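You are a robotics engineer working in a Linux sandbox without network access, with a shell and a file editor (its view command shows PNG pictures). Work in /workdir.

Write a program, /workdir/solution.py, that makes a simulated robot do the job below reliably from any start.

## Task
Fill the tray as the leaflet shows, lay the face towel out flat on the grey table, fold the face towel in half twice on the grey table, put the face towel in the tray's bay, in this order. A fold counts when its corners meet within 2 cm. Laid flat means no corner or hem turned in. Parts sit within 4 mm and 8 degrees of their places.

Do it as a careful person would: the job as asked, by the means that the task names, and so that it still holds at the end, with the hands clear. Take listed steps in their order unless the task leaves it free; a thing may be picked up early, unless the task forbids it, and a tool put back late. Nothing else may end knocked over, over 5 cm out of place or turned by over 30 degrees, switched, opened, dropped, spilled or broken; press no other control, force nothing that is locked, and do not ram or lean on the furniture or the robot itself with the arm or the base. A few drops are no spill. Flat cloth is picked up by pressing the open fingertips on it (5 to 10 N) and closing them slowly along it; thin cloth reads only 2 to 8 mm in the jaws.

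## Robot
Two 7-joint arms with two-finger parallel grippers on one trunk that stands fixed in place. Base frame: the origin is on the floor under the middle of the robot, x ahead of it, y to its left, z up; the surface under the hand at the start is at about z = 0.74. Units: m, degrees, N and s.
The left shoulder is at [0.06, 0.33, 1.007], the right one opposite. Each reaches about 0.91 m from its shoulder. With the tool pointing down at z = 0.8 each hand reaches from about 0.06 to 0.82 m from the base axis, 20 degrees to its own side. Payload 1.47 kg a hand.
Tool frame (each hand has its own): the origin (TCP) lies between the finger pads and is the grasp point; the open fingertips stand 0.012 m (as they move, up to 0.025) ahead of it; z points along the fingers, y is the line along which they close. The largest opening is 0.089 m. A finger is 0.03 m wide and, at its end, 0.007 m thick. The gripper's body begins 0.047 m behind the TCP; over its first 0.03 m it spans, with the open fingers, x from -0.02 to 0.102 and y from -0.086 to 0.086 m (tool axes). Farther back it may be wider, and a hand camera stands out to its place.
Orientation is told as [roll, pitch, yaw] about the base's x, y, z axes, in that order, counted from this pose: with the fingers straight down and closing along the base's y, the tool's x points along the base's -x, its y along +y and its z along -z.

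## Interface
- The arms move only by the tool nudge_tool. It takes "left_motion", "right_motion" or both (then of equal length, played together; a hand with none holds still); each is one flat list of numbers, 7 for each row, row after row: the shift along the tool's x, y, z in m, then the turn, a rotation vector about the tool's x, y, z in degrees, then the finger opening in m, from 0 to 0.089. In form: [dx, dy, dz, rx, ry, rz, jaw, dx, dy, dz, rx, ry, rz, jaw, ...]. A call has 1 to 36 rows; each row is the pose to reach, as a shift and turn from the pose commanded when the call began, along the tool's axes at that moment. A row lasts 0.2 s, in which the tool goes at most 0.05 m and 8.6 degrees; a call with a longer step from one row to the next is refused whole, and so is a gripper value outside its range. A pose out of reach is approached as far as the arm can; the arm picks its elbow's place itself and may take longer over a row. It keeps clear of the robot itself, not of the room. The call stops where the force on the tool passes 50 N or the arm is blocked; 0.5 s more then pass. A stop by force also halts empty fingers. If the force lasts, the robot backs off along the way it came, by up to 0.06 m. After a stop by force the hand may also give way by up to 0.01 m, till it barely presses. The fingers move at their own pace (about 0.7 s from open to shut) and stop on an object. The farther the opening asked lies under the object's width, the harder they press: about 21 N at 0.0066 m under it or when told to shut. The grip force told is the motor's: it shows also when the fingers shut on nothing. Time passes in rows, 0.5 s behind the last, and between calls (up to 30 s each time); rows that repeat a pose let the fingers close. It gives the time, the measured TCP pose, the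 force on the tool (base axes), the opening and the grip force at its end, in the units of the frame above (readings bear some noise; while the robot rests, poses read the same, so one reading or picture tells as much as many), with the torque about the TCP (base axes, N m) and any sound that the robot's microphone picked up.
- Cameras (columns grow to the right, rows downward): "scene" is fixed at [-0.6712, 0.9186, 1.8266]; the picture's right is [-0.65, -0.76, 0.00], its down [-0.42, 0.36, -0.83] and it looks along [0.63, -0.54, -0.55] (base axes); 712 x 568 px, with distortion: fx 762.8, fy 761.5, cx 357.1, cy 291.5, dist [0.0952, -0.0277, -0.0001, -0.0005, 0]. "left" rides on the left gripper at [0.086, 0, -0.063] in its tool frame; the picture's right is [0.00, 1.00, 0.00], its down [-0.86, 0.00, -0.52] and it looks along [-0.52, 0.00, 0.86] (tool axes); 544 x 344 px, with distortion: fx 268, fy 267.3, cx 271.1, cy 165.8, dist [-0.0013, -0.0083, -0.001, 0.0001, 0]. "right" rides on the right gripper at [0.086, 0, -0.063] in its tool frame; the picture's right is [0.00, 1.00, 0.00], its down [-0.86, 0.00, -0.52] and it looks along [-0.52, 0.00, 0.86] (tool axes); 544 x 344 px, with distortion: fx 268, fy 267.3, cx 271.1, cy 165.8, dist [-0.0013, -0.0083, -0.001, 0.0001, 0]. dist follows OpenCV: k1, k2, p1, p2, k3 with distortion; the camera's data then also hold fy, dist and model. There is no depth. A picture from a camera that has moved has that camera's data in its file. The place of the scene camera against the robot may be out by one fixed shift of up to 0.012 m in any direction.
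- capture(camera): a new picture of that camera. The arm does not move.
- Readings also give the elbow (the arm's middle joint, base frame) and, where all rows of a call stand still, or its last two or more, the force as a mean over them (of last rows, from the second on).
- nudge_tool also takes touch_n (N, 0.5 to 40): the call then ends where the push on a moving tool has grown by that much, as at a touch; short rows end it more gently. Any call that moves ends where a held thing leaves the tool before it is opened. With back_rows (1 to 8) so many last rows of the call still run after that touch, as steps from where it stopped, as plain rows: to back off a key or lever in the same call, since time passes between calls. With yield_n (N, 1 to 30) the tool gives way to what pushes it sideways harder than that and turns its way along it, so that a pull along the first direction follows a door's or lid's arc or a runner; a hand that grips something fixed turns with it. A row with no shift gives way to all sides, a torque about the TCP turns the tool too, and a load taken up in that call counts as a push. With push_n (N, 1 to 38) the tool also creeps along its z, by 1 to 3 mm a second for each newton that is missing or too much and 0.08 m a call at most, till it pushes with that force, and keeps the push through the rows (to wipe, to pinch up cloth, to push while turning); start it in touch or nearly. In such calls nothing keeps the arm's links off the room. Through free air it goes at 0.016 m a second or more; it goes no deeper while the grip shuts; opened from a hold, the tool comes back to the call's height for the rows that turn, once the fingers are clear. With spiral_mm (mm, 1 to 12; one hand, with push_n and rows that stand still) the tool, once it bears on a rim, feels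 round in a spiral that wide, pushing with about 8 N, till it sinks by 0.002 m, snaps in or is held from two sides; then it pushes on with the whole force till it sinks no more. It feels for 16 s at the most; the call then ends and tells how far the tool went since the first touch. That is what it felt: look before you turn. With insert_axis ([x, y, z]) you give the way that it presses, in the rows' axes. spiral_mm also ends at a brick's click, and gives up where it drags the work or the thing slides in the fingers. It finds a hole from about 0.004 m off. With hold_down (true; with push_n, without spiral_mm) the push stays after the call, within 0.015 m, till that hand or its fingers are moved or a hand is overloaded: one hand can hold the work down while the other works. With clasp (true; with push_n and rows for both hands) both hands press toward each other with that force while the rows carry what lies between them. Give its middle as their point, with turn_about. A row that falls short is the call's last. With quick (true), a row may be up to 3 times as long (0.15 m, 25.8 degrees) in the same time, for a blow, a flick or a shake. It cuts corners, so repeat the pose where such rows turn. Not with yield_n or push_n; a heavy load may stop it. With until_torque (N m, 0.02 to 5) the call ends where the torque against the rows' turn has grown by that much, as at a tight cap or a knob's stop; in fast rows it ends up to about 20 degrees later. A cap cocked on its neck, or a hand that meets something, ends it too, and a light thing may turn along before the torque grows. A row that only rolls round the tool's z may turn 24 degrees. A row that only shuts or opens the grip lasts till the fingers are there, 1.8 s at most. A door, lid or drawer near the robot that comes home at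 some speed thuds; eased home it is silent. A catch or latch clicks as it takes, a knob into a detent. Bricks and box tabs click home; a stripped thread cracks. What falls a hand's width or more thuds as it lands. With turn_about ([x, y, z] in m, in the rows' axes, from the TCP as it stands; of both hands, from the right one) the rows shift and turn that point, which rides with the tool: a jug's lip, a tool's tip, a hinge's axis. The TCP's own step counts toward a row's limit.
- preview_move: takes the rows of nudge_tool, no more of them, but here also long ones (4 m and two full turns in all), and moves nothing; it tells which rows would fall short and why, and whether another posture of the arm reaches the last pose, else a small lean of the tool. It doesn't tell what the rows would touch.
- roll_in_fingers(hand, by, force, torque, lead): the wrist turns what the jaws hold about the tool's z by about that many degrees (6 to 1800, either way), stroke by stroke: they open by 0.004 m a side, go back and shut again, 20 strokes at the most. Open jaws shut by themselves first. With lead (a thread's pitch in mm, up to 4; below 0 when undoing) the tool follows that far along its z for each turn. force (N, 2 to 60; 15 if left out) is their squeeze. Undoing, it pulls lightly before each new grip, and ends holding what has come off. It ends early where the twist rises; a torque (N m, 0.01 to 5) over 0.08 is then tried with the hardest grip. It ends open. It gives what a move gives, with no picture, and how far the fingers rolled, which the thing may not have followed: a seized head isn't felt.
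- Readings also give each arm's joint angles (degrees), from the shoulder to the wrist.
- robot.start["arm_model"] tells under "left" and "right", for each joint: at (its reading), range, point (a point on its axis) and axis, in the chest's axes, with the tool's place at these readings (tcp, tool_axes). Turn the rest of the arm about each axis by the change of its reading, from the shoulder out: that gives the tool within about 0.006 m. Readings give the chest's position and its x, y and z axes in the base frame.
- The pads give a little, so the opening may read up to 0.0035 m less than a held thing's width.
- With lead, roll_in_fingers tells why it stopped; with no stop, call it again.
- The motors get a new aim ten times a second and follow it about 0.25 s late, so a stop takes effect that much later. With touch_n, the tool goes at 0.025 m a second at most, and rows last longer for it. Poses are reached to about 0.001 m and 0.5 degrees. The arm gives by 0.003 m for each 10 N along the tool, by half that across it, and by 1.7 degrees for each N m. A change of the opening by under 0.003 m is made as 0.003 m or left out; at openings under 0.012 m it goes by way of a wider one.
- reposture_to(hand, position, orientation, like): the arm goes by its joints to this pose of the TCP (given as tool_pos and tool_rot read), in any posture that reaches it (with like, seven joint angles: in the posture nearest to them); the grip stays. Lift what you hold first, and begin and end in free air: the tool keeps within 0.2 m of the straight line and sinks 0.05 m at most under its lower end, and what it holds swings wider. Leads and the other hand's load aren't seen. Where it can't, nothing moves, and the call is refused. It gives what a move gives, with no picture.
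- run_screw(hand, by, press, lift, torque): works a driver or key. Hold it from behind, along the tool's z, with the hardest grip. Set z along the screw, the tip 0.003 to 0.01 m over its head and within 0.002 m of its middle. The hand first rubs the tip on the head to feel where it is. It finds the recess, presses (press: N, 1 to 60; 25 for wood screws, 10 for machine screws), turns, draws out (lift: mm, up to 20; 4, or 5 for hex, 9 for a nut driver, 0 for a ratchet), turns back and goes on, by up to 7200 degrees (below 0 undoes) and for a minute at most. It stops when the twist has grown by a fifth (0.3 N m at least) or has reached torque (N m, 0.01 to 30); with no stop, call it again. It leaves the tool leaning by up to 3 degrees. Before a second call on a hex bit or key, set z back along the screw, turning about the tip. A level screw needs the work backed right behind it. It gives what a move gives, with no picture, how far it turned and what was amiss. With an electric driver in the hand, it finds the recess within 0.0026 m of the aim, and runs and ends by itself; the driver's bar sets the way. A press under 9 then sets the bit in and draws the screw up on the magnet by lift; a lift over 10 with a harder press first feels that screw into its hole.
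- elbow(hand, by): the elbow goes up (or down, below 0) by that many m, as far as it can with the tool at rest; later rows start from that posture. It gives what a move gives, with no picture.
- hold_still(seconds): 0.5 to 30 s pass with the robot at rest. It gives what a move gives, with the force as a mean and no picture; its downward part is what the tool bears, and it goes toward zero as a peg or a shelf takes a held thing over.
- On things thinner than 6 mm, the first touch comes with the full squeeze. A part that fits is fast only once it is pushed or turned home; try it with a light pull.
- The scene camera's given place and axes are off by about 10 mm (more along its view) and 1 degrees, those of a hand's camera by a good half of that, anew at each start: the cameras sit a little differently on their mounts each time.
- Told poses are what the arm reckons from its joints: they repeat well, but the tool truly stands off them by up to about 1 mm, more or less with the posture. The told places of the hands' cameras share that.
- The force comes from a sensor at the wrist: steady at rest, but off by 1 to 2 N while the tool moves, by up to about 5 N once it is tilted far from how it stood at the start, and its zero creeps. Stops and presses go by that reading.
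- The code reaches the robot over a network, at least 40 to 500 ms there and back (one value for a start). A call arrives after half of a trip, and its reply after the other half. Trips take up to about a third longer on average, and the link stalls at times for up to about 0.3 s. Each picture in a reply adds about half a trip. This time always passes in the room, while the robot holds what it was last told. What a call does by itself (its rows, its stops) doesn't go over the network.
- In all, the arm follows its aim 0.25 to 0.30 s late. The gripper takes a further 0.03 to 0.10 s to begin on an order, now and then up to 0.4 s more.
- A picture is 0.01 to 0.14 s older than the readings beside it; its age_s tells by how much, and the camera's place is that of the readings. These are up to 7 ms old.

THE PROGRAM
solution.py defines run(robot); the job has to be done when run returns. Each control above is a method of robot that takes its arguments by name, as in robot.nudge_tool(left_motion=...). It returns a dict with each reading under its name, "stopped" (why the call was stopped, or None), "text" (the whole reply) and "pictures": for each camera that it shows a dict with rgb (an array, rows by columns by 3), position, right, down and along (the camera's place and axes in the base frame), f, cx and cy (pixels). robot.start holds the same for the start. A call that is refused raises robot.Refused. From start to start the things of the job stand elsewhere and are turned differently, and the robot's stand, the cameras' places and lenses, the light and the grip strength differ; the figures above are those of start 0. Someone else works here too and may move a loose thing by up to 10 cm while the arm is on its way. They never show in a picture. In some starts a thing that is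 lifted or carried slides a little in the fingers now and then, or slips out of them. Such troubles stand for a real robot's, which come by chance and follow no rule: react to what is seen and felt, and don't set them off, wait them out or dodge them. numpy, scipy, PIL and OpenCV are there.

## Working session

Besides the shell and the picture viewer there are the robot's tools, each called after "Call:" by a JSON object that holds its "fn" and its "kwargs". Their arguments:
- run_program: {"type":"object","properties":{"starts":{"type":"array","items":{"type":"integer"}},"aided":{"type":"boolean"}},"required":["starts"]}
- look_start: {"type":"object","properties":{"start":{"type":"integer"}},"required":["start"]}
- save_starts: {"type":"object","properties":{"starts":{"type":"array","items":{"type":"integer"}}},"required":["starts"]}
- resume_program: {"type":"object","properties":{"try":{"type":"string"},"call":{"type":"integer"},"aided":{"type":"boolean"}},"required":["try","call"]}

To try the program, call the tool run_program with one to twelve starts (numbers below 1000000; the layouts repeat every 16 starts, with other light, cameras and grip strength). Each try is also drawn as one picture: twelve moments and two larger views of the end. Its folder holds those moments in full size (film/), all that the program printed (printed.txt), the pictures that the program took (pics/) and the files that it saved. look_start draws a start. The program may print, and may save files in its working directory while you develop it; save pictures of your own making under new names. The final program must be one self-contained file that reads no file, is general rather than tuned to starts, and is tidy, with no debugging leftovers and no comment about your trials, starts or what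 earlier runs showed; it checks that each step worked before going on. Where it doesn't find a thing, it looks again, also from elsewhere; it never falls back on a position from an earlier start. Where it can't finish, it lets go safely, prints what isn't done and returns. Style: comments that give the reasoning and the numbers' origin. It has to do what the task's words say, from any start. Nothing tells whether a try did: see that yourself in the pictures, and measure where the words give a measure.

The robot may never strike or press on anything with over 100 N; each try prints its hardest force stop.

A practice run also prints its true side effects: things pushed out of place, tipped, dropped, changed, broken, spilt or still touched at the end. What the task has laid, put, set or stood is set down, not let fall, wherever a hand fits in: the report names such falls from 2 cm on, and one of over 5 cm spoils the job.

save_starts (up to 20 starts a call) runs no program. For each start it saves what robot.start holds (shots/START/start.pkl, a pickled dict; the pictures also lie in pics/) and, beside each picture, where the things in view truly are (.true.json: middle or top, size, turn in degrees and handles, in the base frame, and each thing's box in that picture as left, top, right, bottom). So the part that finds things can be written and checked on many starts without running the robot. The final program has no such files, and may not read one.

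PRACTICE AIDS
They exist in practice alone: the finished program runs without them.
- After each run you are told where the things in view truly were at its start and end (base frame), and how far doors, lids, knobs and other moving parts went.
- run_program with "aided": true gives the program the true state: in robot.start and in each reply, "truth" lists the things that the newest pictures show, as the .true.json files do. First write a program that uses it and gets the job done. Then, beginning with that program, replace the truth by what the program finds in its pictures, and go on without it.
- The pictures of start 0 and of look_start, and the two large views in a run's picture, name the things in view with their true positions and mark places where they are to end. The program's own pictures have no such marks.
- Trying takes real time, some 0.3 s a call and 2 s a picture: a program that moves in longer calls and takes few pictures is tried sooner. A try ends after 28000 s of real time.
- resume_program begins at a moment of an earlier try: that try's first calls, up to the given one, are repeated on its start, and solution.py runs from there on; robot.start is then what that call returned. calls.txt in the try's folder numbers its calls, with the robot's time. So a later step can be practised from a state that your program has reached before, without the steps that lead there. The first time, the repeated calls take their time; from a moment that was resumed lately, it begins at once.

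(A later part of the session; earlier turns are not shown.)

```bash
cd /workdir; cat src/30_robot.py src/50_room.py
```

```text
# ---------------------------------------------------------------------------------------
# Moving
# ---------------------------------------------------------------------------------------

class Arms:
    """Moves the hands through absolute poses and keeps the newest readings."""

    def __init__(self, robot):
        self.robot = robot
        self.now = robot.start
        self.jaw = {hand: min(OPEN, self.now[hand + "_width"]) for hand in HANDS}
        self.shut = {hand: False for hand in HANDS}   # squeezing, whatever the poses' jaw says
        self.mount = {hand: np.zeros(6) for hand in HANDS}

    def call(self, control, **arguments):
        reply = getattr(self.robot, control)(**arguments)
        if "left_tool_pos" in reply:
            self.now = reply
        return reply

    def width(self, hand):
        return self.now[hand + "_width"]

    def force(self, hand):
        return np.array(self.now.get(hand + "_mean force", self.now[hand + "_ft_force"]))

    def pose(self, hand):
        """The measured pose, with the opening last asked for."""
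        turned = Rotation.from_euler("xyz", self.now[hand + "_tool_rot"], degrees=True)
        axes = turned.as_matrix() @ FINGERS_DOWN
        tip = self.now[hand + "_tool_pos"] + axes[:, 2] * tip_lead(self.jaw[hand])
        return Pose(tip, axes, self.jaw[hand])

    def look(self, hand):
        picture = self.call("capture", camera=hand)["pictures"][hand]
        return View(picture, self.mount[hand], self.pose(hand))

    def play(self, rows, **options):
        """Sends rows (hand: poses) as they are, as shifts and turns from the present pose."""
        for hand, poses in rows.items():
            here = self.pose(hand)
            flat = []
            for pose in poses:
                flat += list(here.axes.T @ (tcp_of(pose) - tcp_of(here)))
                flat += list(Rotation.from_matrix(here.axes.T @ pose.axes).as_rotvec(degrees=True))
                flat.append(0.0 if self.shut[hand] else min(max(pose.jaw, 0.0), OPEN))
            options[hand + "_motion"] = [float(v) for v in flat]
        reply = self.call("nudge_tool", **options)
        for hand, poses in rows.items():
            self.jaw[hand] = poses[-1].jaw
        return reply

    def legs(self, hand, ways):
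        """Each leg to the ways as (start, end, start yaw, end yaw). The yaws are counted on,
        so that the hand turns the way round that its last joint allows."""
        start = self.pose(hand)
        joint = self.now[hand + "_joint angles"][6] * (1 if hand == "left" else -1)
        rough = bearing(start.tip - SHOULDER[hand]) + 180.0 + joint
        yaw = rough + wrap(yaw_and_swing(start.axes)[0] - rough)
        for end in ways:
            goal = bearing(end.tip - SHOULDER[hand]) + wrist_twist(hand, end)
            if abs(wrap(goal - yaw)) < 20.0:
                goal = yaw + wrap(goal - yaw)
            yield start, end, yaw, goal
            start, yaw = end, goal

    def rows(self, ways, step=0.04, twist=8.0):
        """Rows that take the hands together through their ways (hand: pose or list of poses)
        by at most step metres and twist degrees each."""
        ways = {hand: [w] if isinstance(w, Pose) else w for hand, w in ways.items()}
        rows = {hand: [] for hand in ways}
        for together in zip(*[self.legs(hand, w) for hand, w in ways.items()]):
            count = 1
            for start, end, yaw, goal in together:
                swing = np.linalg.norm(yaw_and_swing(end.axes)[1] - yaw_and_swing(start.axes)[1])
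                angle = abs(goal - yaw) + swing
                length = max(np.linalg.norm(end.tip - start.tip),
                             np.linalg.norm(tcp_of(end) - tcp_of(start)))
                count = max(count, int(np.ceil(max(length / step, angle / twist) - 1e-6)))
            for hand, (start, end, yaw, goal) in zip(ways, together):
                first, last = yaw_and_swing(start.axes)[1], yaw_and_swing(end.axes)[1]
                for f in np.arange(1, count + 1) / count:
                    axes = turn(first + f * (last - first)) @ facing(yaw + f * (goal - yaw))
                    rows[hand].append(Pose(start.tip + f * (end.tip - start.tip), axes,
                                           start.jaw + f * (end.jaw - start.jaw)))
        return rows

    def go(self, ways, step=0.04, twist=8.0, **options):
        """Moves the hands through their ways. Tells whether they got there unstopped."""
        rows = self.rows(ways, step, twist)
        total = len(next(iter(rows.values())))
        for part in np.array_split(np.arange(total), -(-total // 36)):   # 36 rows fit a call
            reply = self.play({hand: [r[i] for i in part] for hand, r in rows.items()}, **options)
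            if reply["stopped"] or not all(self.near(h, r[part[-1]]) for h, r in rows.items()):
                return False
        return True

    def grip(self, hand, width):
        """Shuts the jaws on something about that wide. Tells whether they hold it."""
        self.shut[hand] = True
        self.play({hand: [opened(self.pose(hand), width)]})
        return self.holds(hand, width)

    def holds(self, hand, width):
        return -0.005 < self.width(hand) - width < 0.003   # the pads give by up to 3.5 mm

    def release(self, hand, jaw):
        self.shut[hand] = False
        self.play({hand: [opened(self.pose(hand), jaw)]})

    def wound(self, hand):
        """Whether the upper arm has swung over backward. The first joint's range then ends
        just where the arm points ahead."""
        return abs(self.now[hand + "_joint angles"][0]) > 115

    def unwind(self, hand, pose):
        """Goes to a pose by the joints, into the plain posture: elbow up, nothing twisted."""
        angles = Rotation.from_matrix(pose.axes @ FINGERS_DOWN).as_euler("xyz", degrees=True)
        try:
            self.call("reposture_to", hand=hand, position=[float(v) for v in tcp_of(pose)],
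                      orientation=[float(v) for v in angles],
                      like=[0.0, 20.0, 0.0, 110.0, 0.0, 80.0, 0.0])
        except self.robot.Refused:
            pass

    def near(self, hand, pose, within=0.012, degrees=3.0):
        here = self.pose(hand)
        angle = np.degrees(Rotation.from_matrix(here.axes.T @ pose.axes).magnitude())
        return np.linalg.norm(here.tip - pose.tip) < within and angle < degrees



# ---------------------------------------------------------------------------------------
# What stands where, and moving among it
# ---------------------------------------------------------------------------------------

OVER_ALL = TABLE + 0.115                      # 24 mm over the tallest part in its pocket


class Room:
    """Keeps the places of the things on the table up to date and the hands clear of them."""

    def __init__(self, arms):
        self.arms = arms
        self.tray = self.leaflet = self.edge = None
        self.feet = {}                        # standing part: the middle of its underside
        self.seated = set()                   # parts that are in their places

    def surface(self, point):
        """The point under this one at which a part would come to rest."""
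        u, v, _ = self.tray.local(point)
        if abs(u) > TRAY_HALF[0] or abs(v) > TRAY_HALF[1]:
            return at_height(point, TABLE)
        sunk = u < BLOCK_U or any(np.hypot(u - POCKET_U, v - p.pocket) < p.radius / 2 for p in PARTS)
        return at_height(point, TABLE + (TRAY_FLOOR if sunk else BLOCK_TOP))

    def gap(self, centres, radii, but=()):
        """The least distance of balls from the things on the table, but for those named."""
        gaps = [np.full(len(radii), 1.0)]
        if self.tray and self.tray not in but:
            local = self.tray.local(centres)
            out = np.c_[np.abs(local[:, :2]) - TRAY_HALF, local[:, 2] - WALL_TOP]
            hollow = (np.abs(local[:, :2] - [BAY_U, 0.0]) - BAY_HALF).max(1)
            gaps.append(np.hypot(np.linalg.norm(np.maximum(out, 0), axis=1), np.minimum(hollow, 0)))
        if self.leaflet:                      # taken as a solid wedge on its 0.193 deep base
            local = self.leaflet.local(centres)
            face = local @ unit([-LEAFLET[2], 0.0, LEAFLET[1]])
            out = np.c_[np.maximum(face, local[:, 0] - 0.193), np.abs(local[:, 1]) - LEAFLET[0],
                        local[:, 2] - LEAFLET[2]]
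            gaps.append(np.linalg.norm(np.maximum(out, 0), axis=1) + np.minimum(out.max(1), 0))
        for part, foot in self.feet.items():
            if part not in but:
                off = centres - foot
                for radius, height in ((part.radius, part.body), (part.top, part.height)):
                    out = np.c_[np.hypot(off[:, 0], off[:, 1]) - radius, off[:, 2] - height]
                    gaps.append(np.linalg.norm(np.maximum(out, 0), axis=1))
        return float((np.min(gaps, 0) - radii).min())

    def route(self, hand, goal, height=OVER_ALL):
        """Up, across and down to a goal; round the leaflet on the robot's side if need be."""
        up, over = (at_least(p, height) for p in (self.arms.pose(hand), goal))
        across = self.arms.rows({hand: [up, over]})[hand]
        halfway = min(across, key=lambda p: np.linalg.norm(2 * p.tip - up.tip - over.tip))
        routes = []
        for back in (0.0, 0.05, 0.1, 0.15, 0.2):
            way = [up, drawn_in(hand, halfway._replace(tip=halfway.tip - [back, 0, 0])), over]
            gap = min(self.gap(*hand_balls(p)) for p in self.arms.rows({hand: way})[hand])
            routes.append((min(gap, 0.02) - back / 100, way + [goal]))
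            if gap >= 0.02:
                break
        return max(routes, key=lambda r: r[0])[1]

    def travel(self, goals):
        """Takes empty hands to poses. An arm that has wound itself up is set right by its
        joints, high up and near its shoulder, where the swing of that meets nothing."""
        self.arms.go({hand: self.route(hand, goal) for hand, goal in goals.items()}, 0.045)
        for hand, goal in goals.items():
            if not self.arms.near(hand, goal) and not self.arms.wound(hand):
                self.arms.go({hand: self.route(hand, goal)})
            if self.arms.wound(hand) or not self.arms.near(hand, goal):
                way = bearing(goal.tip - SHOULDER[hand])
                home = Pose(at_height(SHOULDER[hand], TABLE + 0.3) + heading(way) * 0.38,
                            facing(way + 180), self.arms.jaw[hand])
                log('UNWIND', hand, self.arms.now[hand + '_joint angles'])  #DEV
                self.arms.go({hand: self.route(hand, home)}, 0.045)
                self.arms.unwind(hand, home)
                log('  unwound', hand, self.arms.now[hand + '_joint angles'])  #DEV
                if not self.arms.go({hand: self.route(hand, goal)}, 0.045):
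                    raise Unfinished(f"the {hand} arm cannot get to {np.round(goal.tip, 2)}")

    def carry(self, hand, goal, load, radius):
        """Carries a part to above a goal, no higher than 22 mm over what lies on the way, so
        that it does not fall far if it slips. load: points of its axis, in the tool's axes."""
        def clear(pose):
            centres, radii = hand_balls(pose)
            centres = np.vstack([centres, pose.tip + load @ pose.axes.T])
            radii = np.r_[radii, np.full(len(load), radius)]
            return min(self.gap(centres, radii), np.min(centres[:, 2] - radii) - TABLE) > 0.022

        start = self.arms.pose(hand)
        halfway = self.route(hand, goal)[1]
        halfway = halfway._replace(tip=at_height(halfway.tip, goal.tip[2]))
        low = [start] + [drawn_in(hand, p) for p in self.arms.rows({hand: [halfway, goal]}, 0.025)[hand]]
        lifts = [next((h for h in np.arange(0.01, 0.125, 0.01) if clear(raised(p, h))), 0.12) for p in low]
        return self.arms.go({hand: [raised(p, h) for p, h in
                                    zip(low, ndimage.maximum_filter1d(lifts, 3))]}, 0.03)

    def vantage(self, hand, target, distance, twist=0.0):
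        """A looking pose, with the wrist turned by twist from the middle of its range."""
        target = at_height(target, TABLE)
        return looking(hand, target, distance, bearing(target - SHOULDER[hand]) + 180.0 + twist)

    def view(self, hand, target, distance, twist=0.0):
        self.travel({hand: self.vantage(hand, target, distance, twist)})
        return self.arms.look(hand)

    def parking(self, hand):
        """Out at its own side, high over the table."""
        return self.vantage(hand, [0.42, SHOULDER[hand][1] * (2.0 if hand == "left" else 1.5)], 0.40)

    def park(self, hand):
        self.travel({hand: self.parking(hand)})

    def depth(self, right, left):
        """The x up to which the table is free of the leaflet between two values of y."""
        if self.leaflet is None:
            return self.edge + 0.37
        foot = self.leaflet.world(leaflet_face(np.linspace(-1, 1, 22), 0.0))
        return min(foot[(foot[:, 1] > right) & (foot[:, 1] < left), 0], default=self.edge + 0.6)

    def survey(self):
        """Finds the tray, calibrates both cameras on it, then finds the leaflet and the parts."""
        views = {hand: [] for hand in HANDS}
        # From 0.45 up, a picture covers 0.55 of the table's depth and 0.9 of its width.
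        for x, y in ((0.68, 0.27), (0.44, 0.30), (0.55, 0.18), (0.55, 0.48)):
            self.travel({h: self.vantage(h, [x, y * np.sign(SHOULDER[h][1])], 0.45) for h in HANDS})
            for hand in HANDS:
                views[hand].append(self.arms.look(hand))
            self.tray = spot_tray(views["left"] + views["right"])
            if self.tray and len(views["left"]) > 1:
                break
        if self.tray is None:
            raise Unfinished("the tray was not found")
        wide = views["left"] + views["right"]
        for hand, rounds in (("left", ((0.30, -60), (0.28, 60), (0.22, 0))),
                             ("right", ((0.28, 75), (0.28, -75), (0.19, 0)))):
            self.park(OTHER[hand])
            views[hand] += self.calibrate(hand, views[hand], rounds)
        self.leaflet = spot_leaflet(wide, self.tray)
        self.edge = spot_table_edge(wide, self.tray)
        self.spot_parts(views["right"])
        log('tray', rnd(self.tray), 'edge', self.edge, 'leaflet', self.leaflet and rnd(self.leaflet), {p.name: rnd(f) for p, f in self.feet.items()})  #DEV

    def calibrate(self, hand, earlier, rounds):
        """Turning the camera parts its sideways error from the tray's place, and changing its
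        height parts its tilt from its shift. If the fit is poor, the tray was moved meanwhile."""
        for _ in range(3):
            views = [self.view(hand, self.tray.world([0.05, 0, 0]), distance, twist)
                     for distance, twist in rounds]
            self.arms.mount[hand][:] = 0.0
            self.tray = spot_tray(views[-2:]) or self.tray
            self.tray = fit_tray(self.tray, earlier + views, (25, 10, 6, 3, 3), True)[0]
            counts = [fit_tray(self.tray, [view], (3,))[1] for view in views]
            log('calibrated', hand, rnd(self.arms.mount[hand] * [1e3, 1e3, 1e3, 1, 1, 1], 1), rnd(self.tray, 4), counts)  #DEV
            if min(counts) > 90:              # of 280 edge points, a picture shows about 200
                return views
            earlier = []
        raise Unfinished(f"the {hand} camera could not be calibrated on the tray")

    def on_leaflet(self, view, point):
        if self.leaflet is None:
            return False
        corners = self.leaflet.world(leaflet_face(np.array([-1, 1, 1, -1]), np.array([0, 0, 1, 1])))
        rim = np.vstack([np.linspace(corners[k - 1], corners[k], 8) for k in range(4)])
        return cv2.pointPolygonTest(np.float32(view.project(rim)),
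                                    tuple(np.float32(view.project(point))), False) > 0

    def spot_parts(self, views, bases=(TABLE,)):
        """Brings the places of the loose standing parts up to date. A top counts where the
        part was before, or where some view shows the part's colour under it."""
        for part in [p for p in PARTS if p not in self.seated]:
            known, found = self.feet.get(part), []
            for view in views:
                middle = view.on_plane(view.centre, TABLE)[:2]
                wide = 1.1 * (view.place[2] - TABLE)
                for base in bases:
                    for foot in spot_tops(view, part, middle - wide, middle + wide, base):
                        foot, share = fit_top(view, part, self.surface(foot))
                        colour = max(body_colour(other, part, foot) for other in views)
                        same = known is not None and span(foot - known) < 0.004
                        if share > 0.7 and (same or colour > 0.25) and self.may_lie(view, foot):
                            found.append((same + colour - np.linalg.norm(view.place - foot), foot))
            if found:
                self.feet[part] = max(found, key=lambda f: f[0])[1]

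    def may_lie(self, view, point):
        """Whether a part seen there is real: not print on the leaflet, not on another table."""
        return (np.all(point[:2] > WORK_AREA[0]) and np.all(point[:2] < WORK_AREA[1])
                and not self.on_leaflet(view, point))

    def search(self, part, last=None):
        """Looks for a part round a place, then over all the table on the tray's side. A
        standing part is noted; of a fallen bottle, the middle and the cap's bearing are given."""
        last = self.feet.pop(part, last)
        places = [] if last is None else [(last, 0.3, 0), (last + [0.08, -0.05, 0], 0.33, 50)]
        places += [(self.tray.world([u, v, 0]), 0.4, twist) for u, v, twist in (
            (0.25, -0.2, 0), (-0.05, -0.25, 40), (0.1, -0.38, -40), (0.3, -0.05, 0), (0.0, 0.15, 0))]
        views = []
        for place, distance, twist in places:
            views = views[-2:] + [self.view("right", place, distance, twist)]
            self.spot_parts(views, (TABLE, TABLE + BLOCK_TOP))
            lying = part in BOTTLES and part not in self.feet and spot_lying(views[-1], part, TABLE)
            if lying and self.may_lie(views[-1], lying[0]):
                # Seen aslant, a standing bottle looks the same, so look from straight above.
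                views.append(self.view("right", lying[0], 0.22))
                self.spot_parts(views[-2:], (TABLE, TABLE + BLOCK_TOP))
                lying = spot_lying(views[-1], part, self.surface(lying[0])[2])
                if lying and part not in self.feet:
                    return lying[0], cap_bearing(views, part, *lying)
            if part in self.feet:
                return None
        raise Unfinished(f"the {part.name} was not found")

    def track_tray(self, view):
        """Refits the tray in a close view. Tells whether it still stands about where it did."""
        tray, count = fit_tray(self.tray, [view], (6, 3))
        log('track', count, rnd((np.array(tray) - self.tray) * [1e3, 1e3, 1], 2))  #DEV
        if count < 60:                        # less than two pockets' worth of edge points
            return False
        self.move_tray(tray)
        return True

    def refind_tray(self, hand):
        for distance, twist in ((0.38, 0), (0.42, 50), (0.42, -50)):
            view = self.view(hand, self.tray.world([0.03, 0, 0]), distance, twist)
            rough = spot_tray([view])
            if rough:
                tray, count = fit_tray(rough, [view], (15, 6, 3))
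                if count > 60:
                    return self.move_tray(tray)
        raise Unfinished("the tray was lost from sight")

    def move_tray(self, tray):
        for part in self.seated:
            self.feet[part] = tray.world(self.tray.local(self.feet[part]))
        self.tray = tray
```

```bash
cd /workdir; cat src/40_things.py src/60_fill.py
```

```text
# ---------------------------------------------------------------------------------------
# The tray, its parts and the leaflet. Their sizes are measured in calibrated pictures.
# ---------------------------------------------------------------------------------------

# The tray's own axes: u from its middle toward the row of pockets, v to the left of that.
TRAY_HALF = (0.145, 0.118)
WALL_TOP, BLOCK_TOP, TRAY_FLOOR, DISH_FLOOR = 0.022, 0.018, 0.006, 0.0135
BLOCK_U, POCKET_U, BAY_U = 0.071, 0.1083, -0.034
BAY_HALF = (0.103, 0.110)

# body: height of the coloured part; top: radius of the flat top; pocket: its v in the tray;
# grip: height of the fingertips on the part, such that they stay over the 12 mm deep pocket.
# The order is the leaflet's. It also brings each bottle in between lower neighbours.
Part = namedtuple("Part", "name stuff radius height body top pocket grip")
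DISH, SOAP, *BOTTLES = PARTS = (
    Part("soap dish", "grey", 0.028, 0.0225, 0.0225, 0.028, 0.083, 0.0135),
    Part("soap", "yellow", 0.0205, 0.0215, 0.0215, 0.0203, 0.083, 0.011),
    Part("foot soak jar", "blue", 0.019, 0.052, 0.040, 0.0168, -0.092, 0.022),
    Part("lip balm", "orange", 0.010, 0.0623, 0.049, 0.0098, -0.010, 0.034),
    Part("body oil", "green", 0.013, 0.0723, 0.056, 0.0078, -0.047, 0.036),
    Part("bath foam", "pink", 0.015, 0.085, 0.066, 0.0088, 0.029, 0.045))
PLAY = 0.001                                  # a pocket's radius over its part's

# The leaflet's face, from the middle of its lower edge: half its width, its lean, its height.
LEAFLET = (0.21, 0.134, 0.265)
RING = np.array([heading(a) for a in np.arange(32) * 11.25])


class Spot(namedtuple("Spot", "x y yaw")):
    """Where a thing stands on the table; turns its own coordinates into the base's and back."""

    def world(self, local):
        return np.asarray(local) @ turn(UP * self.yaw).T + [self.x, self.y, TABLE]

    def local(self, points):
        return (np.asarray(points) - [self.x, self.y, TABLE]) @ turn(UP * self.yaw)


def plan_grid(low, high, pitch, z):
    """Points of a level rectangle; the first index runs along x, the second along y."""
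    x, y = np.meshgrid(*[np.arange(low[k], high[k], pitch) for k in (0, 1)], indexing="ij")
    return np.stack([x, y, np.full_like(x, z)], -1)


WORK_AREA = (np.array([0.15, -0.75]), np.array([1.05, 0.85]))   # what the hands can get at


def spot_tray(views):
    """The tray's rough place: the best fit of a wooden rectangle with grey round it."""
    pitch, best = 0.005, (0.0, None)
    grid = plan_grid(*WORK_AREA, pitch, TABLE + BLOCK_TOP)
    wood = sum(np.nan_to_num(2 * v.at(v.shows("wood"), grid) - 1) for v in views).clip(-1, 1)
    grey = sum(np.nan_to_num(v.at(v.shows("grey"), grid)) for v in views).clip(0, 1)
    patch = plan_grid((-0.22, -0.22), (0.221, 0.221), pitch, 0.0)
    for yaw in range(-40, 41, 4):             # the pockets face away from the robot
        out = (np.abs(patch @ turn(UP * yaw))[..., :2] - TRAY_HALF).max(-1)
        inside, around = out < 0, (out > 0) & (out < 0.025)
        score = sum(cv2.filter2D(image, -1, (part / part.sum()).astype(np.float32),
                                 borderType=cv2.BORDER_CONSTANT)
                    for image, part in ((wood, inside), (grey / 2, around)))
        at = np.unravel_index(np.argmax(score), score.shape)
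        best = max(best, (score[at], Spot(*grid[at][:2], yaw)), key=lambda b: b[0])
    return best[1] if best[0] > 0.8 else None   # a whole tray scores 1.5


def tray_edges(tray, view, reach):
    """Points of the tray (its own axes) with the pixel and normal of their edge in a view."""
    (long, wide), eye = TRAY_HALF, tray.local(view.place)
    corners = np.array([[long, -wide, 0], [long, wide, 0], [-long, wide, 0], [-long, -wide, 0]])
    outline, outward = [], []
    for k, normal in enumerate(RING[::8]):
        side = np.linspace(corners[k], corners[(k + 1) % 4], 32)[1:-1]
        if (eye - corners[k]) @ normal < 0:   # seen from outside, a wall ends at the table
            side[:, 2] = np.where(side[:, 0] > BLOCK_U, BLOCK_TOP, WALL_TOP)
        outline.append(side)
        outward.append(np.tile(normal, (len(side), 1)))
    kinds = [(view.warmth, np.vstack(outline), np.vstack(outward), "grey")]
    if reach <= 6:                            # farther off, one pocket is taken for another
        pockets = [p for p in PARTS if p is not SOAP]
        rims = [[POCKET_U, p.pocket, BLOCK_TOP] + RING * (p.radius + PLAY) for p in pockets]
        kinds.append((view.light, np.vstack(rims), np.tile(-RING, (len(pockets), 1)), "wood"))
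    found = []
    for image, points, normals, beyond in kinds:
        ok, pixels, across = view.edges(image, tray.world(points),
                                        normals @ turn(UP * tray.yaw).T, reach, 0.03)
        # The colours to both sides tell the tray's edges from those of things before it.
        ok &= sample(view.shows("wood"), pixels - 3 * across) > 0.5
        ok &= sample(view.shows(beyond), pixels + 4 * across) > 0.5
        found.append((points[ok], pixels[ok], across[ok]))
    return [np.vstack(column) for column in zip(*found)]


def fit_tray(tray, views, reaches, calibrate=False):
    """Fits the tray to its edges in views of one camera, and with calibrate that camera's
    mount too. Gives the tray and how many edge points lie within a pixel of it."""
    mount = views[0].mount
    for reach in reaches:
        edges = [tray_edges(tray, view, reach) for view in views]

        def misses(x):
            spot, error = Spot(*x[:3]), x[3:] if calibrate else mount
            off = [np.sum((view.project(spot.world(points), error) - pixels) * across, 1)
                   for view, (points, pixels, across) in zip(views, edges)]
            # What the edges leave open stays near: the mounts err by some 8 mm and 0.6 degrees.
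            return np.concatenate(off + [(x - np.r_[tray, np.zeros(6)][:len(x)]) / scale])

        scale = np.array([0.02, 0.02, 3.0] + [0.008] * 3 + [0.6] * 3)[:9 if calibrate else 3]
        fit = least_squares(misses, np.r_[tray, mount][:len(scale)], loss="cauchy",
                            f_scale=max(0.5, reach / 5), x_scale=scale)
        tray = Spot(*fit.x[:3])
        if calibrate:
            mount[:] = fit.x[3:]
    return tray, int(np.sum(np.abs(fit.fun[:-len(scale)]) < 1.0))


def spot_table_edge(views, tray):
    """The x of the table's near edge left of the tray: the first straight break in the grey."""
    grid = plan_grid((tray.x - 0.36, tray.y + 0.14), (tray.x - 0.10, tray.y + 0.6), 0.002, TABLE)
    breaks = np.zeros(len(grid) - 4)
    for view in views:
        light, strength = (view.at(view.masked(image), grid) for image in (view.light, view.strength))
        step = np.abs(np.log(light[4:] / light[:-4])) + np.abs(strength[4:] - strength[:-4])
        # The share of the line, as far as it is in sight, along which light or colour jump.
        breaks = np.maximum(breaks, np.sum(step > 0.15, 1) / np.maximum(np.isfinite(step).sum(1), 100))
    lines = ndimage.label(breaks > 0.8)[0]
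    return float(grid[2:-2, 0, 0][lines == lines.max()].mean()) if lines.any() else None


def leaflet_face(across, up):
    """Points of the leaflet's face (its own axes); across runs -1 to 1, up 0 to 1."""
    across, up = np.broadcast_arrays(across, up)
    return np.stack([up * LEAFLET[1], across * LEAFLET[0], up * LEAFLET[2]], -1)


def spot_leaflet(views, tray):
    """The leaflet stands beyond the tray: an outline with print inside and bare table outside."""
    along, up = np.linspace(-1, 1, 15), np.linspace(0.03, 0.4, 6)

    def outline(by):
        return np.vstack([leaflet_face(along, -by), leaflet_face(-1 - by, up), leaflet_face(1 + by, up)])

    points = np.vstack([outline(0.0), outline(0.07), outline(-0.25)])
    weights = np.repeat([1.0, -1.2, 0.5], len(points) // 3)
    lines = []
    for view in views:
        # Print and edges are sharp, shadows are soft.
        plain = np.abs(view.light - cv2.GaussianBlur(view.light, (0, 0), 1.5)) < 0.025
        lines.append(view.masked(np.exp(-(ndimage.distance_transform_edt(plain) / 2.5) ** 2)))
    spot = Spot(tray.x + 0.3, tray.y + 0.25, 0.0)
    for wide, pitch, turned, step in (((0.18, 0.3), 0.01, 30, 3.0), ((0.015, 0.02), 0.003, 3, 1.0)):
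        grid = plan_grid(spot[:2] - np.array(wide), spot[:2] + np.array(wide), pitch, TABLE)
        grid, tries = grid.reshape(-1, 1, 3), []
        for yaw in spot.yaw + np.arange(-turned, turned + 0.1, step):
            placed = grid + points @ turn(UP * yaw).T
            score = sum(np.nan_to_num(v.at(image, placed)) for v, image in zip(views, lines)) @ weights
            tries.append((score.max(), Spot(*grid[np.argmax(score), 0, :2], yaw)))
        score, spot = max(tries)
    return spot if score > 12 else None       # as if 12 outline points met a line


def top_image(view, part):
    """An image in which a part's top stands out: tops are white, but for the soap's."""
    return view.warmth if part is SOAP else view.white


def fit_top(view, part, foot, reach=4):
    """Fits a standing part's foot to the round edge of its top. Gives the foot and the share
    of the edge that lies within a pixel."""
    rim = RING * part.top + UP * part.height
    for reach in (reach, 2):
        ok, pixels, across = view.edges(top_image(view, part), foot + rim, RING, reach, 0.04)
        if ok.sum() < 8:
            return foot, 0.0
        fit = least_squares(lambda xy: np.sum((view.project(at_height(xy, foot[2]) + rim[ok])
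                                               - pixels[ok]) * across[ok], 1),
                            foot[:2], loss="cauchy", f_scale=0.5, x_scale=0.001)
        foot = at_height(fit.x, foot[2])
    return foot, np.sum(np.abs(fit.fun) < 1.3) / len(RING)


def body_colour(view, part, foot):
    """How much of the side that a standing part turns to the camera has the part's colour."""
    toward = bearing(view.place - foot)
    points = [foot + heading(toward + a) * part.radius * 0.7 + UP * part.body * f
              for a in (-50, 0, 50) for f in (0.3, 0.55, 0.8)]
    return float(np.mean(np.nan_to_num(view.at(view.shows(part.stuff), np.array(points)))))


def spot_tops(view, part, low, high, base=TABLE):
    """Feet of the places in a rectangle where a view has a top of the part's size and height."""
    pitch = 0.002
    grid = plan_grid(low, high, pitch, base + part.height)
    plan = np.nan_to_num(view.at(view.masked(top_image(view, part)), grid), nan=0.0)
    steps = [[np.roll(plan, np.round(-ray[:2] * r / pitch).astype(int), (0, 1))
              for r in (part.top - 0.003, part.top + 0.003)] for ray in RING[::2]]
    # Brighter inside than outside nearly all round: 13 of 16 rays.
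    contrast = np.partition([inner - outer for inner, outer in steps], 3, axis=0)[3]
    peaks = (contrast > 0.08) & (contrast == ndimage.maximum_filter(contrast, 9))
    order = np.argsort(-contrast[peaks])[:8]
    fits = [fit_top(view, part, at_height(point, base)) for point in grid[peaks][order]]
    return [foot for foot, share in fits if share > 0.7]


def spot_lying(view, part, base):
    """A bottle on its side: the middle of its body and the bearing of its axis, or None."""
    blobs, count = ndimage.label(ndimage.binary_opening(view.shows(part.stuff) > 0, iterations=2))
    patch, best = plan_grid((-0.06, -0.06), (0.0605, 0.0605), 0.0015, 0.0), (0.55, None, 0)
    for label in 1 + np.argsort(-np.bincount(blobs.ravel(), minlength=count + 1)[1:])[:3]:
        rough = view.on_plane(np.argwhere(blobs == label).mean(0)[::-1], base + part.radius)
        colour = np.nan_to_num(view.at(view.shows(part.stuff), rough + patch))
        for axis in range(0, 180, 3):
            out = (np.abs(patch @ turn(UP * axis))[..., :2] - [part.body / 2, part.radius]).max(-1)
            inside, around = out < 0, (out > 0) & (out < 0.006)
            # A perfect match scores 1.
            score = cv2.filter2D(colour, -1, np.float32(inside / inside.sum() - around / around.sum()))
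            at = np.unravel_index(np.argmax(score), score.shape)
            best = best_of([best, (score[at], rough + patch[at], axis)])
    log('lying', part.name, rnd(best[0], 2), best[1] is not None and rnd(best[1]), best[2])  #DEV
    return None if best[1] is None else best[1:]


def cap_bearing(views, part, middle, axis):
    """Which end of a lying bottle is capped: white plastic lies beyond the colour there, and
    shaded table beyond the other. The hand shades some views, so all of them have a say."""
    cap = plan_grid((part.body / 2 + 0.003, -part.top / 2),
                    (part.height - part.body / 2 - 0.001, part.top / 2), 0.002, 0.0)
    one, other = (middle + cap @ turn(UP * way).T for way in (axis, axis + 180))
    return axis + 180 * (sum(np.nansum(v.at(v.white, one) - v.at(v.white, other)) for v in views) < 0)

# ---------------------------------------------------------------------------------------
# Filling the tray. The parts stand on the right, so the right hand does it.
# ---------------------------------------------------------------------------------------

class Filler:
    HAND = "right"
    LOOSE = 0.016                             # the jaws pass a part with 8 mm to each side
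    ROOMY = 0.015                             # more room round the hand than this gains nothing

    def __init__(self, room):
        self.room, self.arms = room, room.arms

    def seat(self, part):
        """Where a part's foot belongs, and how deep that lies under the rim round it."""
        if part is SOAP:
            return self.room.feet[DISH] + UP * DISH_FLOOR, DISH.height - DISH_FLOOR
        return self.room.tray.world([POCKET_U, part.pocket, TRAY_FLOOR]), BLOCK_TOP - TRAY_FLOOR

    def ease(self, hold, but=()):
        """Scores a hold that is come to from above, in metres of room; -1 is out of reach."""
        if not (twist_ok(self.HAND, hold) and in_reach(self.HAND, hold)
                and in_reach(self.HAND, raised(hold, 0.11))):
            return -1.0
        loose = opened(hold, hold.jaw + self.LOOSE)
        gap = min(self.room.gap(*hand_balls(raised(loose, h)), but) for h in (0, 0.02, 0.05, 0.1))
        return min(gap, self.ROOMY) - 2e-5 * abs(wrist_twist(self.HAND, hold) - 180)

    def best_hold(self, part, foot, tilt):
        """The score and pose of the best hold on a part that stands at foot, with the fingers
        tilted about their closing line. Parts are round, so the yaw is free."""
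        in_place = foot[2] > TABLE and self.room.tray.local(foot)[0] > BLOCK_U
        but = (part, DISH, self.room.tray) if in_place else (part,)
        yaws = bearing(foot - SHOULDER[self.HAND]) + np.arange(50, 311, 10)
        holds = [Pose(foot + UP * part.grip, facing(y, tilt, y), 2 * part.radius) for y in yaws]
        return best_of((self.ease(hold, but), hold) for hold in holds)

    def best_spare(self, part, tilt, under, twists):
        """The score and pose for setting a part down on free table beside the tray. under is
        the point, in the tool's axes, that is to meet the table."""
        options = []
        for spot in self.room.tray.world(plan_grid((-0.04, -0.32), (0.2, -0.19), 0.06, 0.0)).reshape(-1, 3):
            free = self.room.gap(spot[None] + UP * 0.02, np.array([0.05]))
            for yaw in bearing(spot - SHOULDER[self.HAND]) + np.array(twists):
                axes = facing(yaw, tilt, yaw)
                hold = Pose(spot - axes @ under, axes, 2 * part.radius)
                options.append((min(self.ease(hold), free), hold))
        return best_of(options)

    def plan(self, part):
        """The least tilt at which the hand has reach and room at both ends of the move."""
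        best = (-0.5, None)
        for tilt in (0, -8, 8, -16, 16, -24, 24, -32, 32, -40, -48):
            if best[0] < self.ROOMY - 2e-4 * abs(tilt):
                ends = [self.best_hold(part, foot, tilt)[0] for foot in (self.room.feet[part], self.seat(part)[0])]
                best = best_of([best, (min(ends) - 2e-4 * abs(tilt), tilt)])
        log('plan', part.name, rnd(best[0], 4), best[1])  #DEV
        if best[1] is None:
            raise Unfinished(f"the {part.name} or its place is out of reach")
        return best[1]

    def take(self, hold, top):
        """Comes down on a part whose top is at that height and grips it. Tells if that worked."""
        hand, loose = self.HAND, opened(hold, hold.jaw + self.LOOSE)
        self.arms.go({hand: at_least(loose, top + 0.015)})
        if self.arms.go({hand: loose}, step=0.005, touch_n=5.0) and self.arms.grip(hand, hold.jaw):
            return True
        log('grip failed', self.arms.width(hand))  #DEV
        self.arms.release(hand, loose.jaw)
        return False

    def let_go(self, hold):
        self.arms.release(self.HAND, hold.jaw + 0.012)
        self.arms.go({self.HAND: at_least(self.arms.pose(self.HAND), OVER_ALL)}, step=0.025)

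    def set_down(self, part, goal, load):
        """Carries the held part to a pose over bare table and lowers it till it touches."""
        hand = self.HAND
        self.room.carry(hand, goal, load, part.radius)
        if self.arms.holds(hand, goal.jaw):
            here = self.arms.pose(hand)
            down = here._replace(tip=at_height(here.tip, goal.tip[2] - 0.006))
            self.arms.go({hand: down}, step=0.003, touch_n=3.0)
        self.let_go(goal)

    def pick(self, part):
        """One attempt to take a standing part. Gives the tilt of the hold, or None."""
        hand, room = self.HAND, self.room
        tilt, planned = self.plan(part), dict(room.feet)
        hold = self.best_hold(part, planned[part], tilt)[1]
        room.travel({hand: at_least(opened(hold, hold.jaw + self.LOOSE), OVER_ALL)})
        view = self.arms.look(hand)
        room.spot_parts([view])
        foot, share = fit_top(view, part, room.feet[part])
        devpart(self.arms, 'seen', part, foot, share, 'yaw', round(yaw_and_swing(hold.axes)[0]))  #DEV
        if share < 0.6:
            del room.feet[part]
        elif all(span(room.feet[p] - planned.get(p, UP)) < 0.008 for p in room.feet):   # none moved
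            if self.take(hold._replace(tip=foot + UP * part.grip), foot[2] + part.height):
                del room.feet[part]
                return tilt
        return None

    def stand_up(self, part, middle, cap):
        """Takes a fallen bottle aslant from its cap's end and turns it upright about the jaws'
        closing line. The 90 degrees are shared out so that the camera clears the table both
        times. Where the arm cannot come from that end, it only lays the bottle more handily."""
        rest = self.room.surface(middle)
        foot = middle - heading(cap) * part.body / 2
        ways = [(0, -55, 35, (100, 140, 180, 220, 260)), (180, 30, -60, (150, 180, 210))]
        ways += [(flip, tilt, tilt, twists) for tilt in (0, -25, 20)
                 for flip, twists in ((0, (180,)), (180, (50, 310)))]
        options = []
        for flip, tilt, then, twists in ways:
            corner = 0.002 + 0.015 * abs(np.sin(np.radians(tilt)))   # of the 30 mm wide finger
            hold = Pose(rest + UP * corner, facing(cap + flip, tilt, cap + flip), 2 * part.radius)
            under = ((foot if then != tilt else rest) - hold.tip) @ hold.axes
            score, goal = self.best_spare(part, then, under, twists)
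            options.append((min(score, self.ease(hold)) - 0.008 * (then == tilt), hold, goal))
        score, hold, goal = best_of(options)
        log('stand up', rnd(score, 4), rnd(hold.tip), rnd(hold.axes[:, 2], 2), rnd(goal.tip), rnd(goal.axes[:, 2], 2))  #DEV
        if score < -0.5:
            raise Unfinished(f"the {part.name} has fallen out of reach")
        self.room.travel({self.HAND: at_least(opened(hold, hold.jaw + self.LOOSE), OVER_ALL)})
        if self.take(hold, middle[2] + part.radius + 0.01):
            axis = foot + np.outer([part.radius / 2, part.height - part.radius / 2], heading(cap))
            self.set_down(part, goal, (axis - hold.tip) @ hold.axes)

    def insert(self, hold, depth):
        """Lowers the held part into its place. Tells whether it went past the rim."""
        hand = self.HAND

        def lower():
            here = self.arms.pose(hand)
            self.arms.go({hand: here._replace(tip=at_height(here.tip, hold.tip[2] - 0.003))},
                         step=0.002, touch_n=4.0)
            log('touch', rnd((self.arms.pose(hand).tip - hold.tip) * 1e3, 1))  #DEV
            return self.arms.pose(hand).tip[2] - hold.tip[2] < 0.45 * depth

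        self.arms.go({hand: raised(hold, depth + 0.008)}, step=0.025)
        if lower() or lower():                # brushing the rim also ends the first descent
            return True
        here = self.arms.pose(hand)
        self.arms.play({hand: [here] * 4}, push_n=6.0, spiral_mm=4.0,
                       insert_axis=[float(v) for v in -here.axes[2]])
        log('spiral', rnd((self.arms.pose(hand).tip - hold.tip) * 1e3, 1))  #DEV
        return self.arms.pose(hand).tip[2] - hold.tip[2] < 0.45 * depth

    def place(self, part, tilt):
        """One attempt to set the held part in. Whatever happens, the hand ends empty."""
        hand, room = self.HAND, self.room
        hold = self.best_hold(part, self.seat(part)[0], tilt)[1]
        up = hold.axes[2]                     # the part's axis, in the tool's axes
        load = np.outer(np.array([part.radius, part.height]) - part.grip, up)
        there = room.carry(hand, raised(hold, 0.04), load, part.radius)
        if not self.arms.holds(hand, hold.jaw):
            log('LOST', part.name, (truth() or {}).get(TN[part.name]))  #DEV
            return self.let_go(hold)
        view = self.arms.look(hand)
        steady = there and room.track_tray(view)
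        if steady and part is SOAP:
            room.feet[DISH] = fit_top(view, DISH, room.feet[DISH])[0]
        devpart(self.arms, 'in hand', part, self.arms.pose(hand).tip - UP * part.grip, 0, 'yaw', round(yaw_and_swing(hold.axes)[0]))  #DEV
        seat, depth = self.seat(part)
        hold = hold._replace(tip=seat + UP * part.grip)
        if steady and self.insert(hold, depth):
            self.let_go(hold)
            foot, share = fit_top(self.arms.look(hand), part, seat)
            devpart(self.arms, 'placed', part, foot, share, 'vs seat', rnd((foot - seat) * 1e3, 1))  #DEV
            if self.is_seated(part, foot, share):
                room.feet[part] = seat
                room.seated.add(part)
        else:
            # It has slid in the fingers, or the tray has been moved: start afresh.
            log('PUT BACK', part.name, there, steady)  #DEV
            self.set_down(part, self.best_spare(part, tilt, -up * part.grip, (90, 135, 180, 225, 270))[1], load)
            room.refind_tray(hand)

    def is_seated(self, part, foot, share):
        """A part on the rim would show 8 mm too high, which reads as 4 mm or more aside."""
        return share > 0.6 and span(foot - self.seat(part)[0]) < 0.0035

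    def fill(self, part):
        room, last = self.room, None
        for _ in range(14):                   # a fall costs up to three rounds
            lying = None if part in room.feet else room.search(part, last)
            if lying:
                self.stand_up(part, *lying)
            elif part in room.feet and self.is_seated(part, room.feet[part], 1.0):
                room.seated.add(part)
            elif (tilt := self.pick(part)) is not None:
                self.place(part, tilt)
            if part in room.seated:
                return
            last = at_height(self.arms.pose(self.HAND).tip, TABLE)
        raise Unfinished(f"the {part.name} could not be set into its place")

    def run(self):
        for part in PARTS:
            self.fill(part)
```

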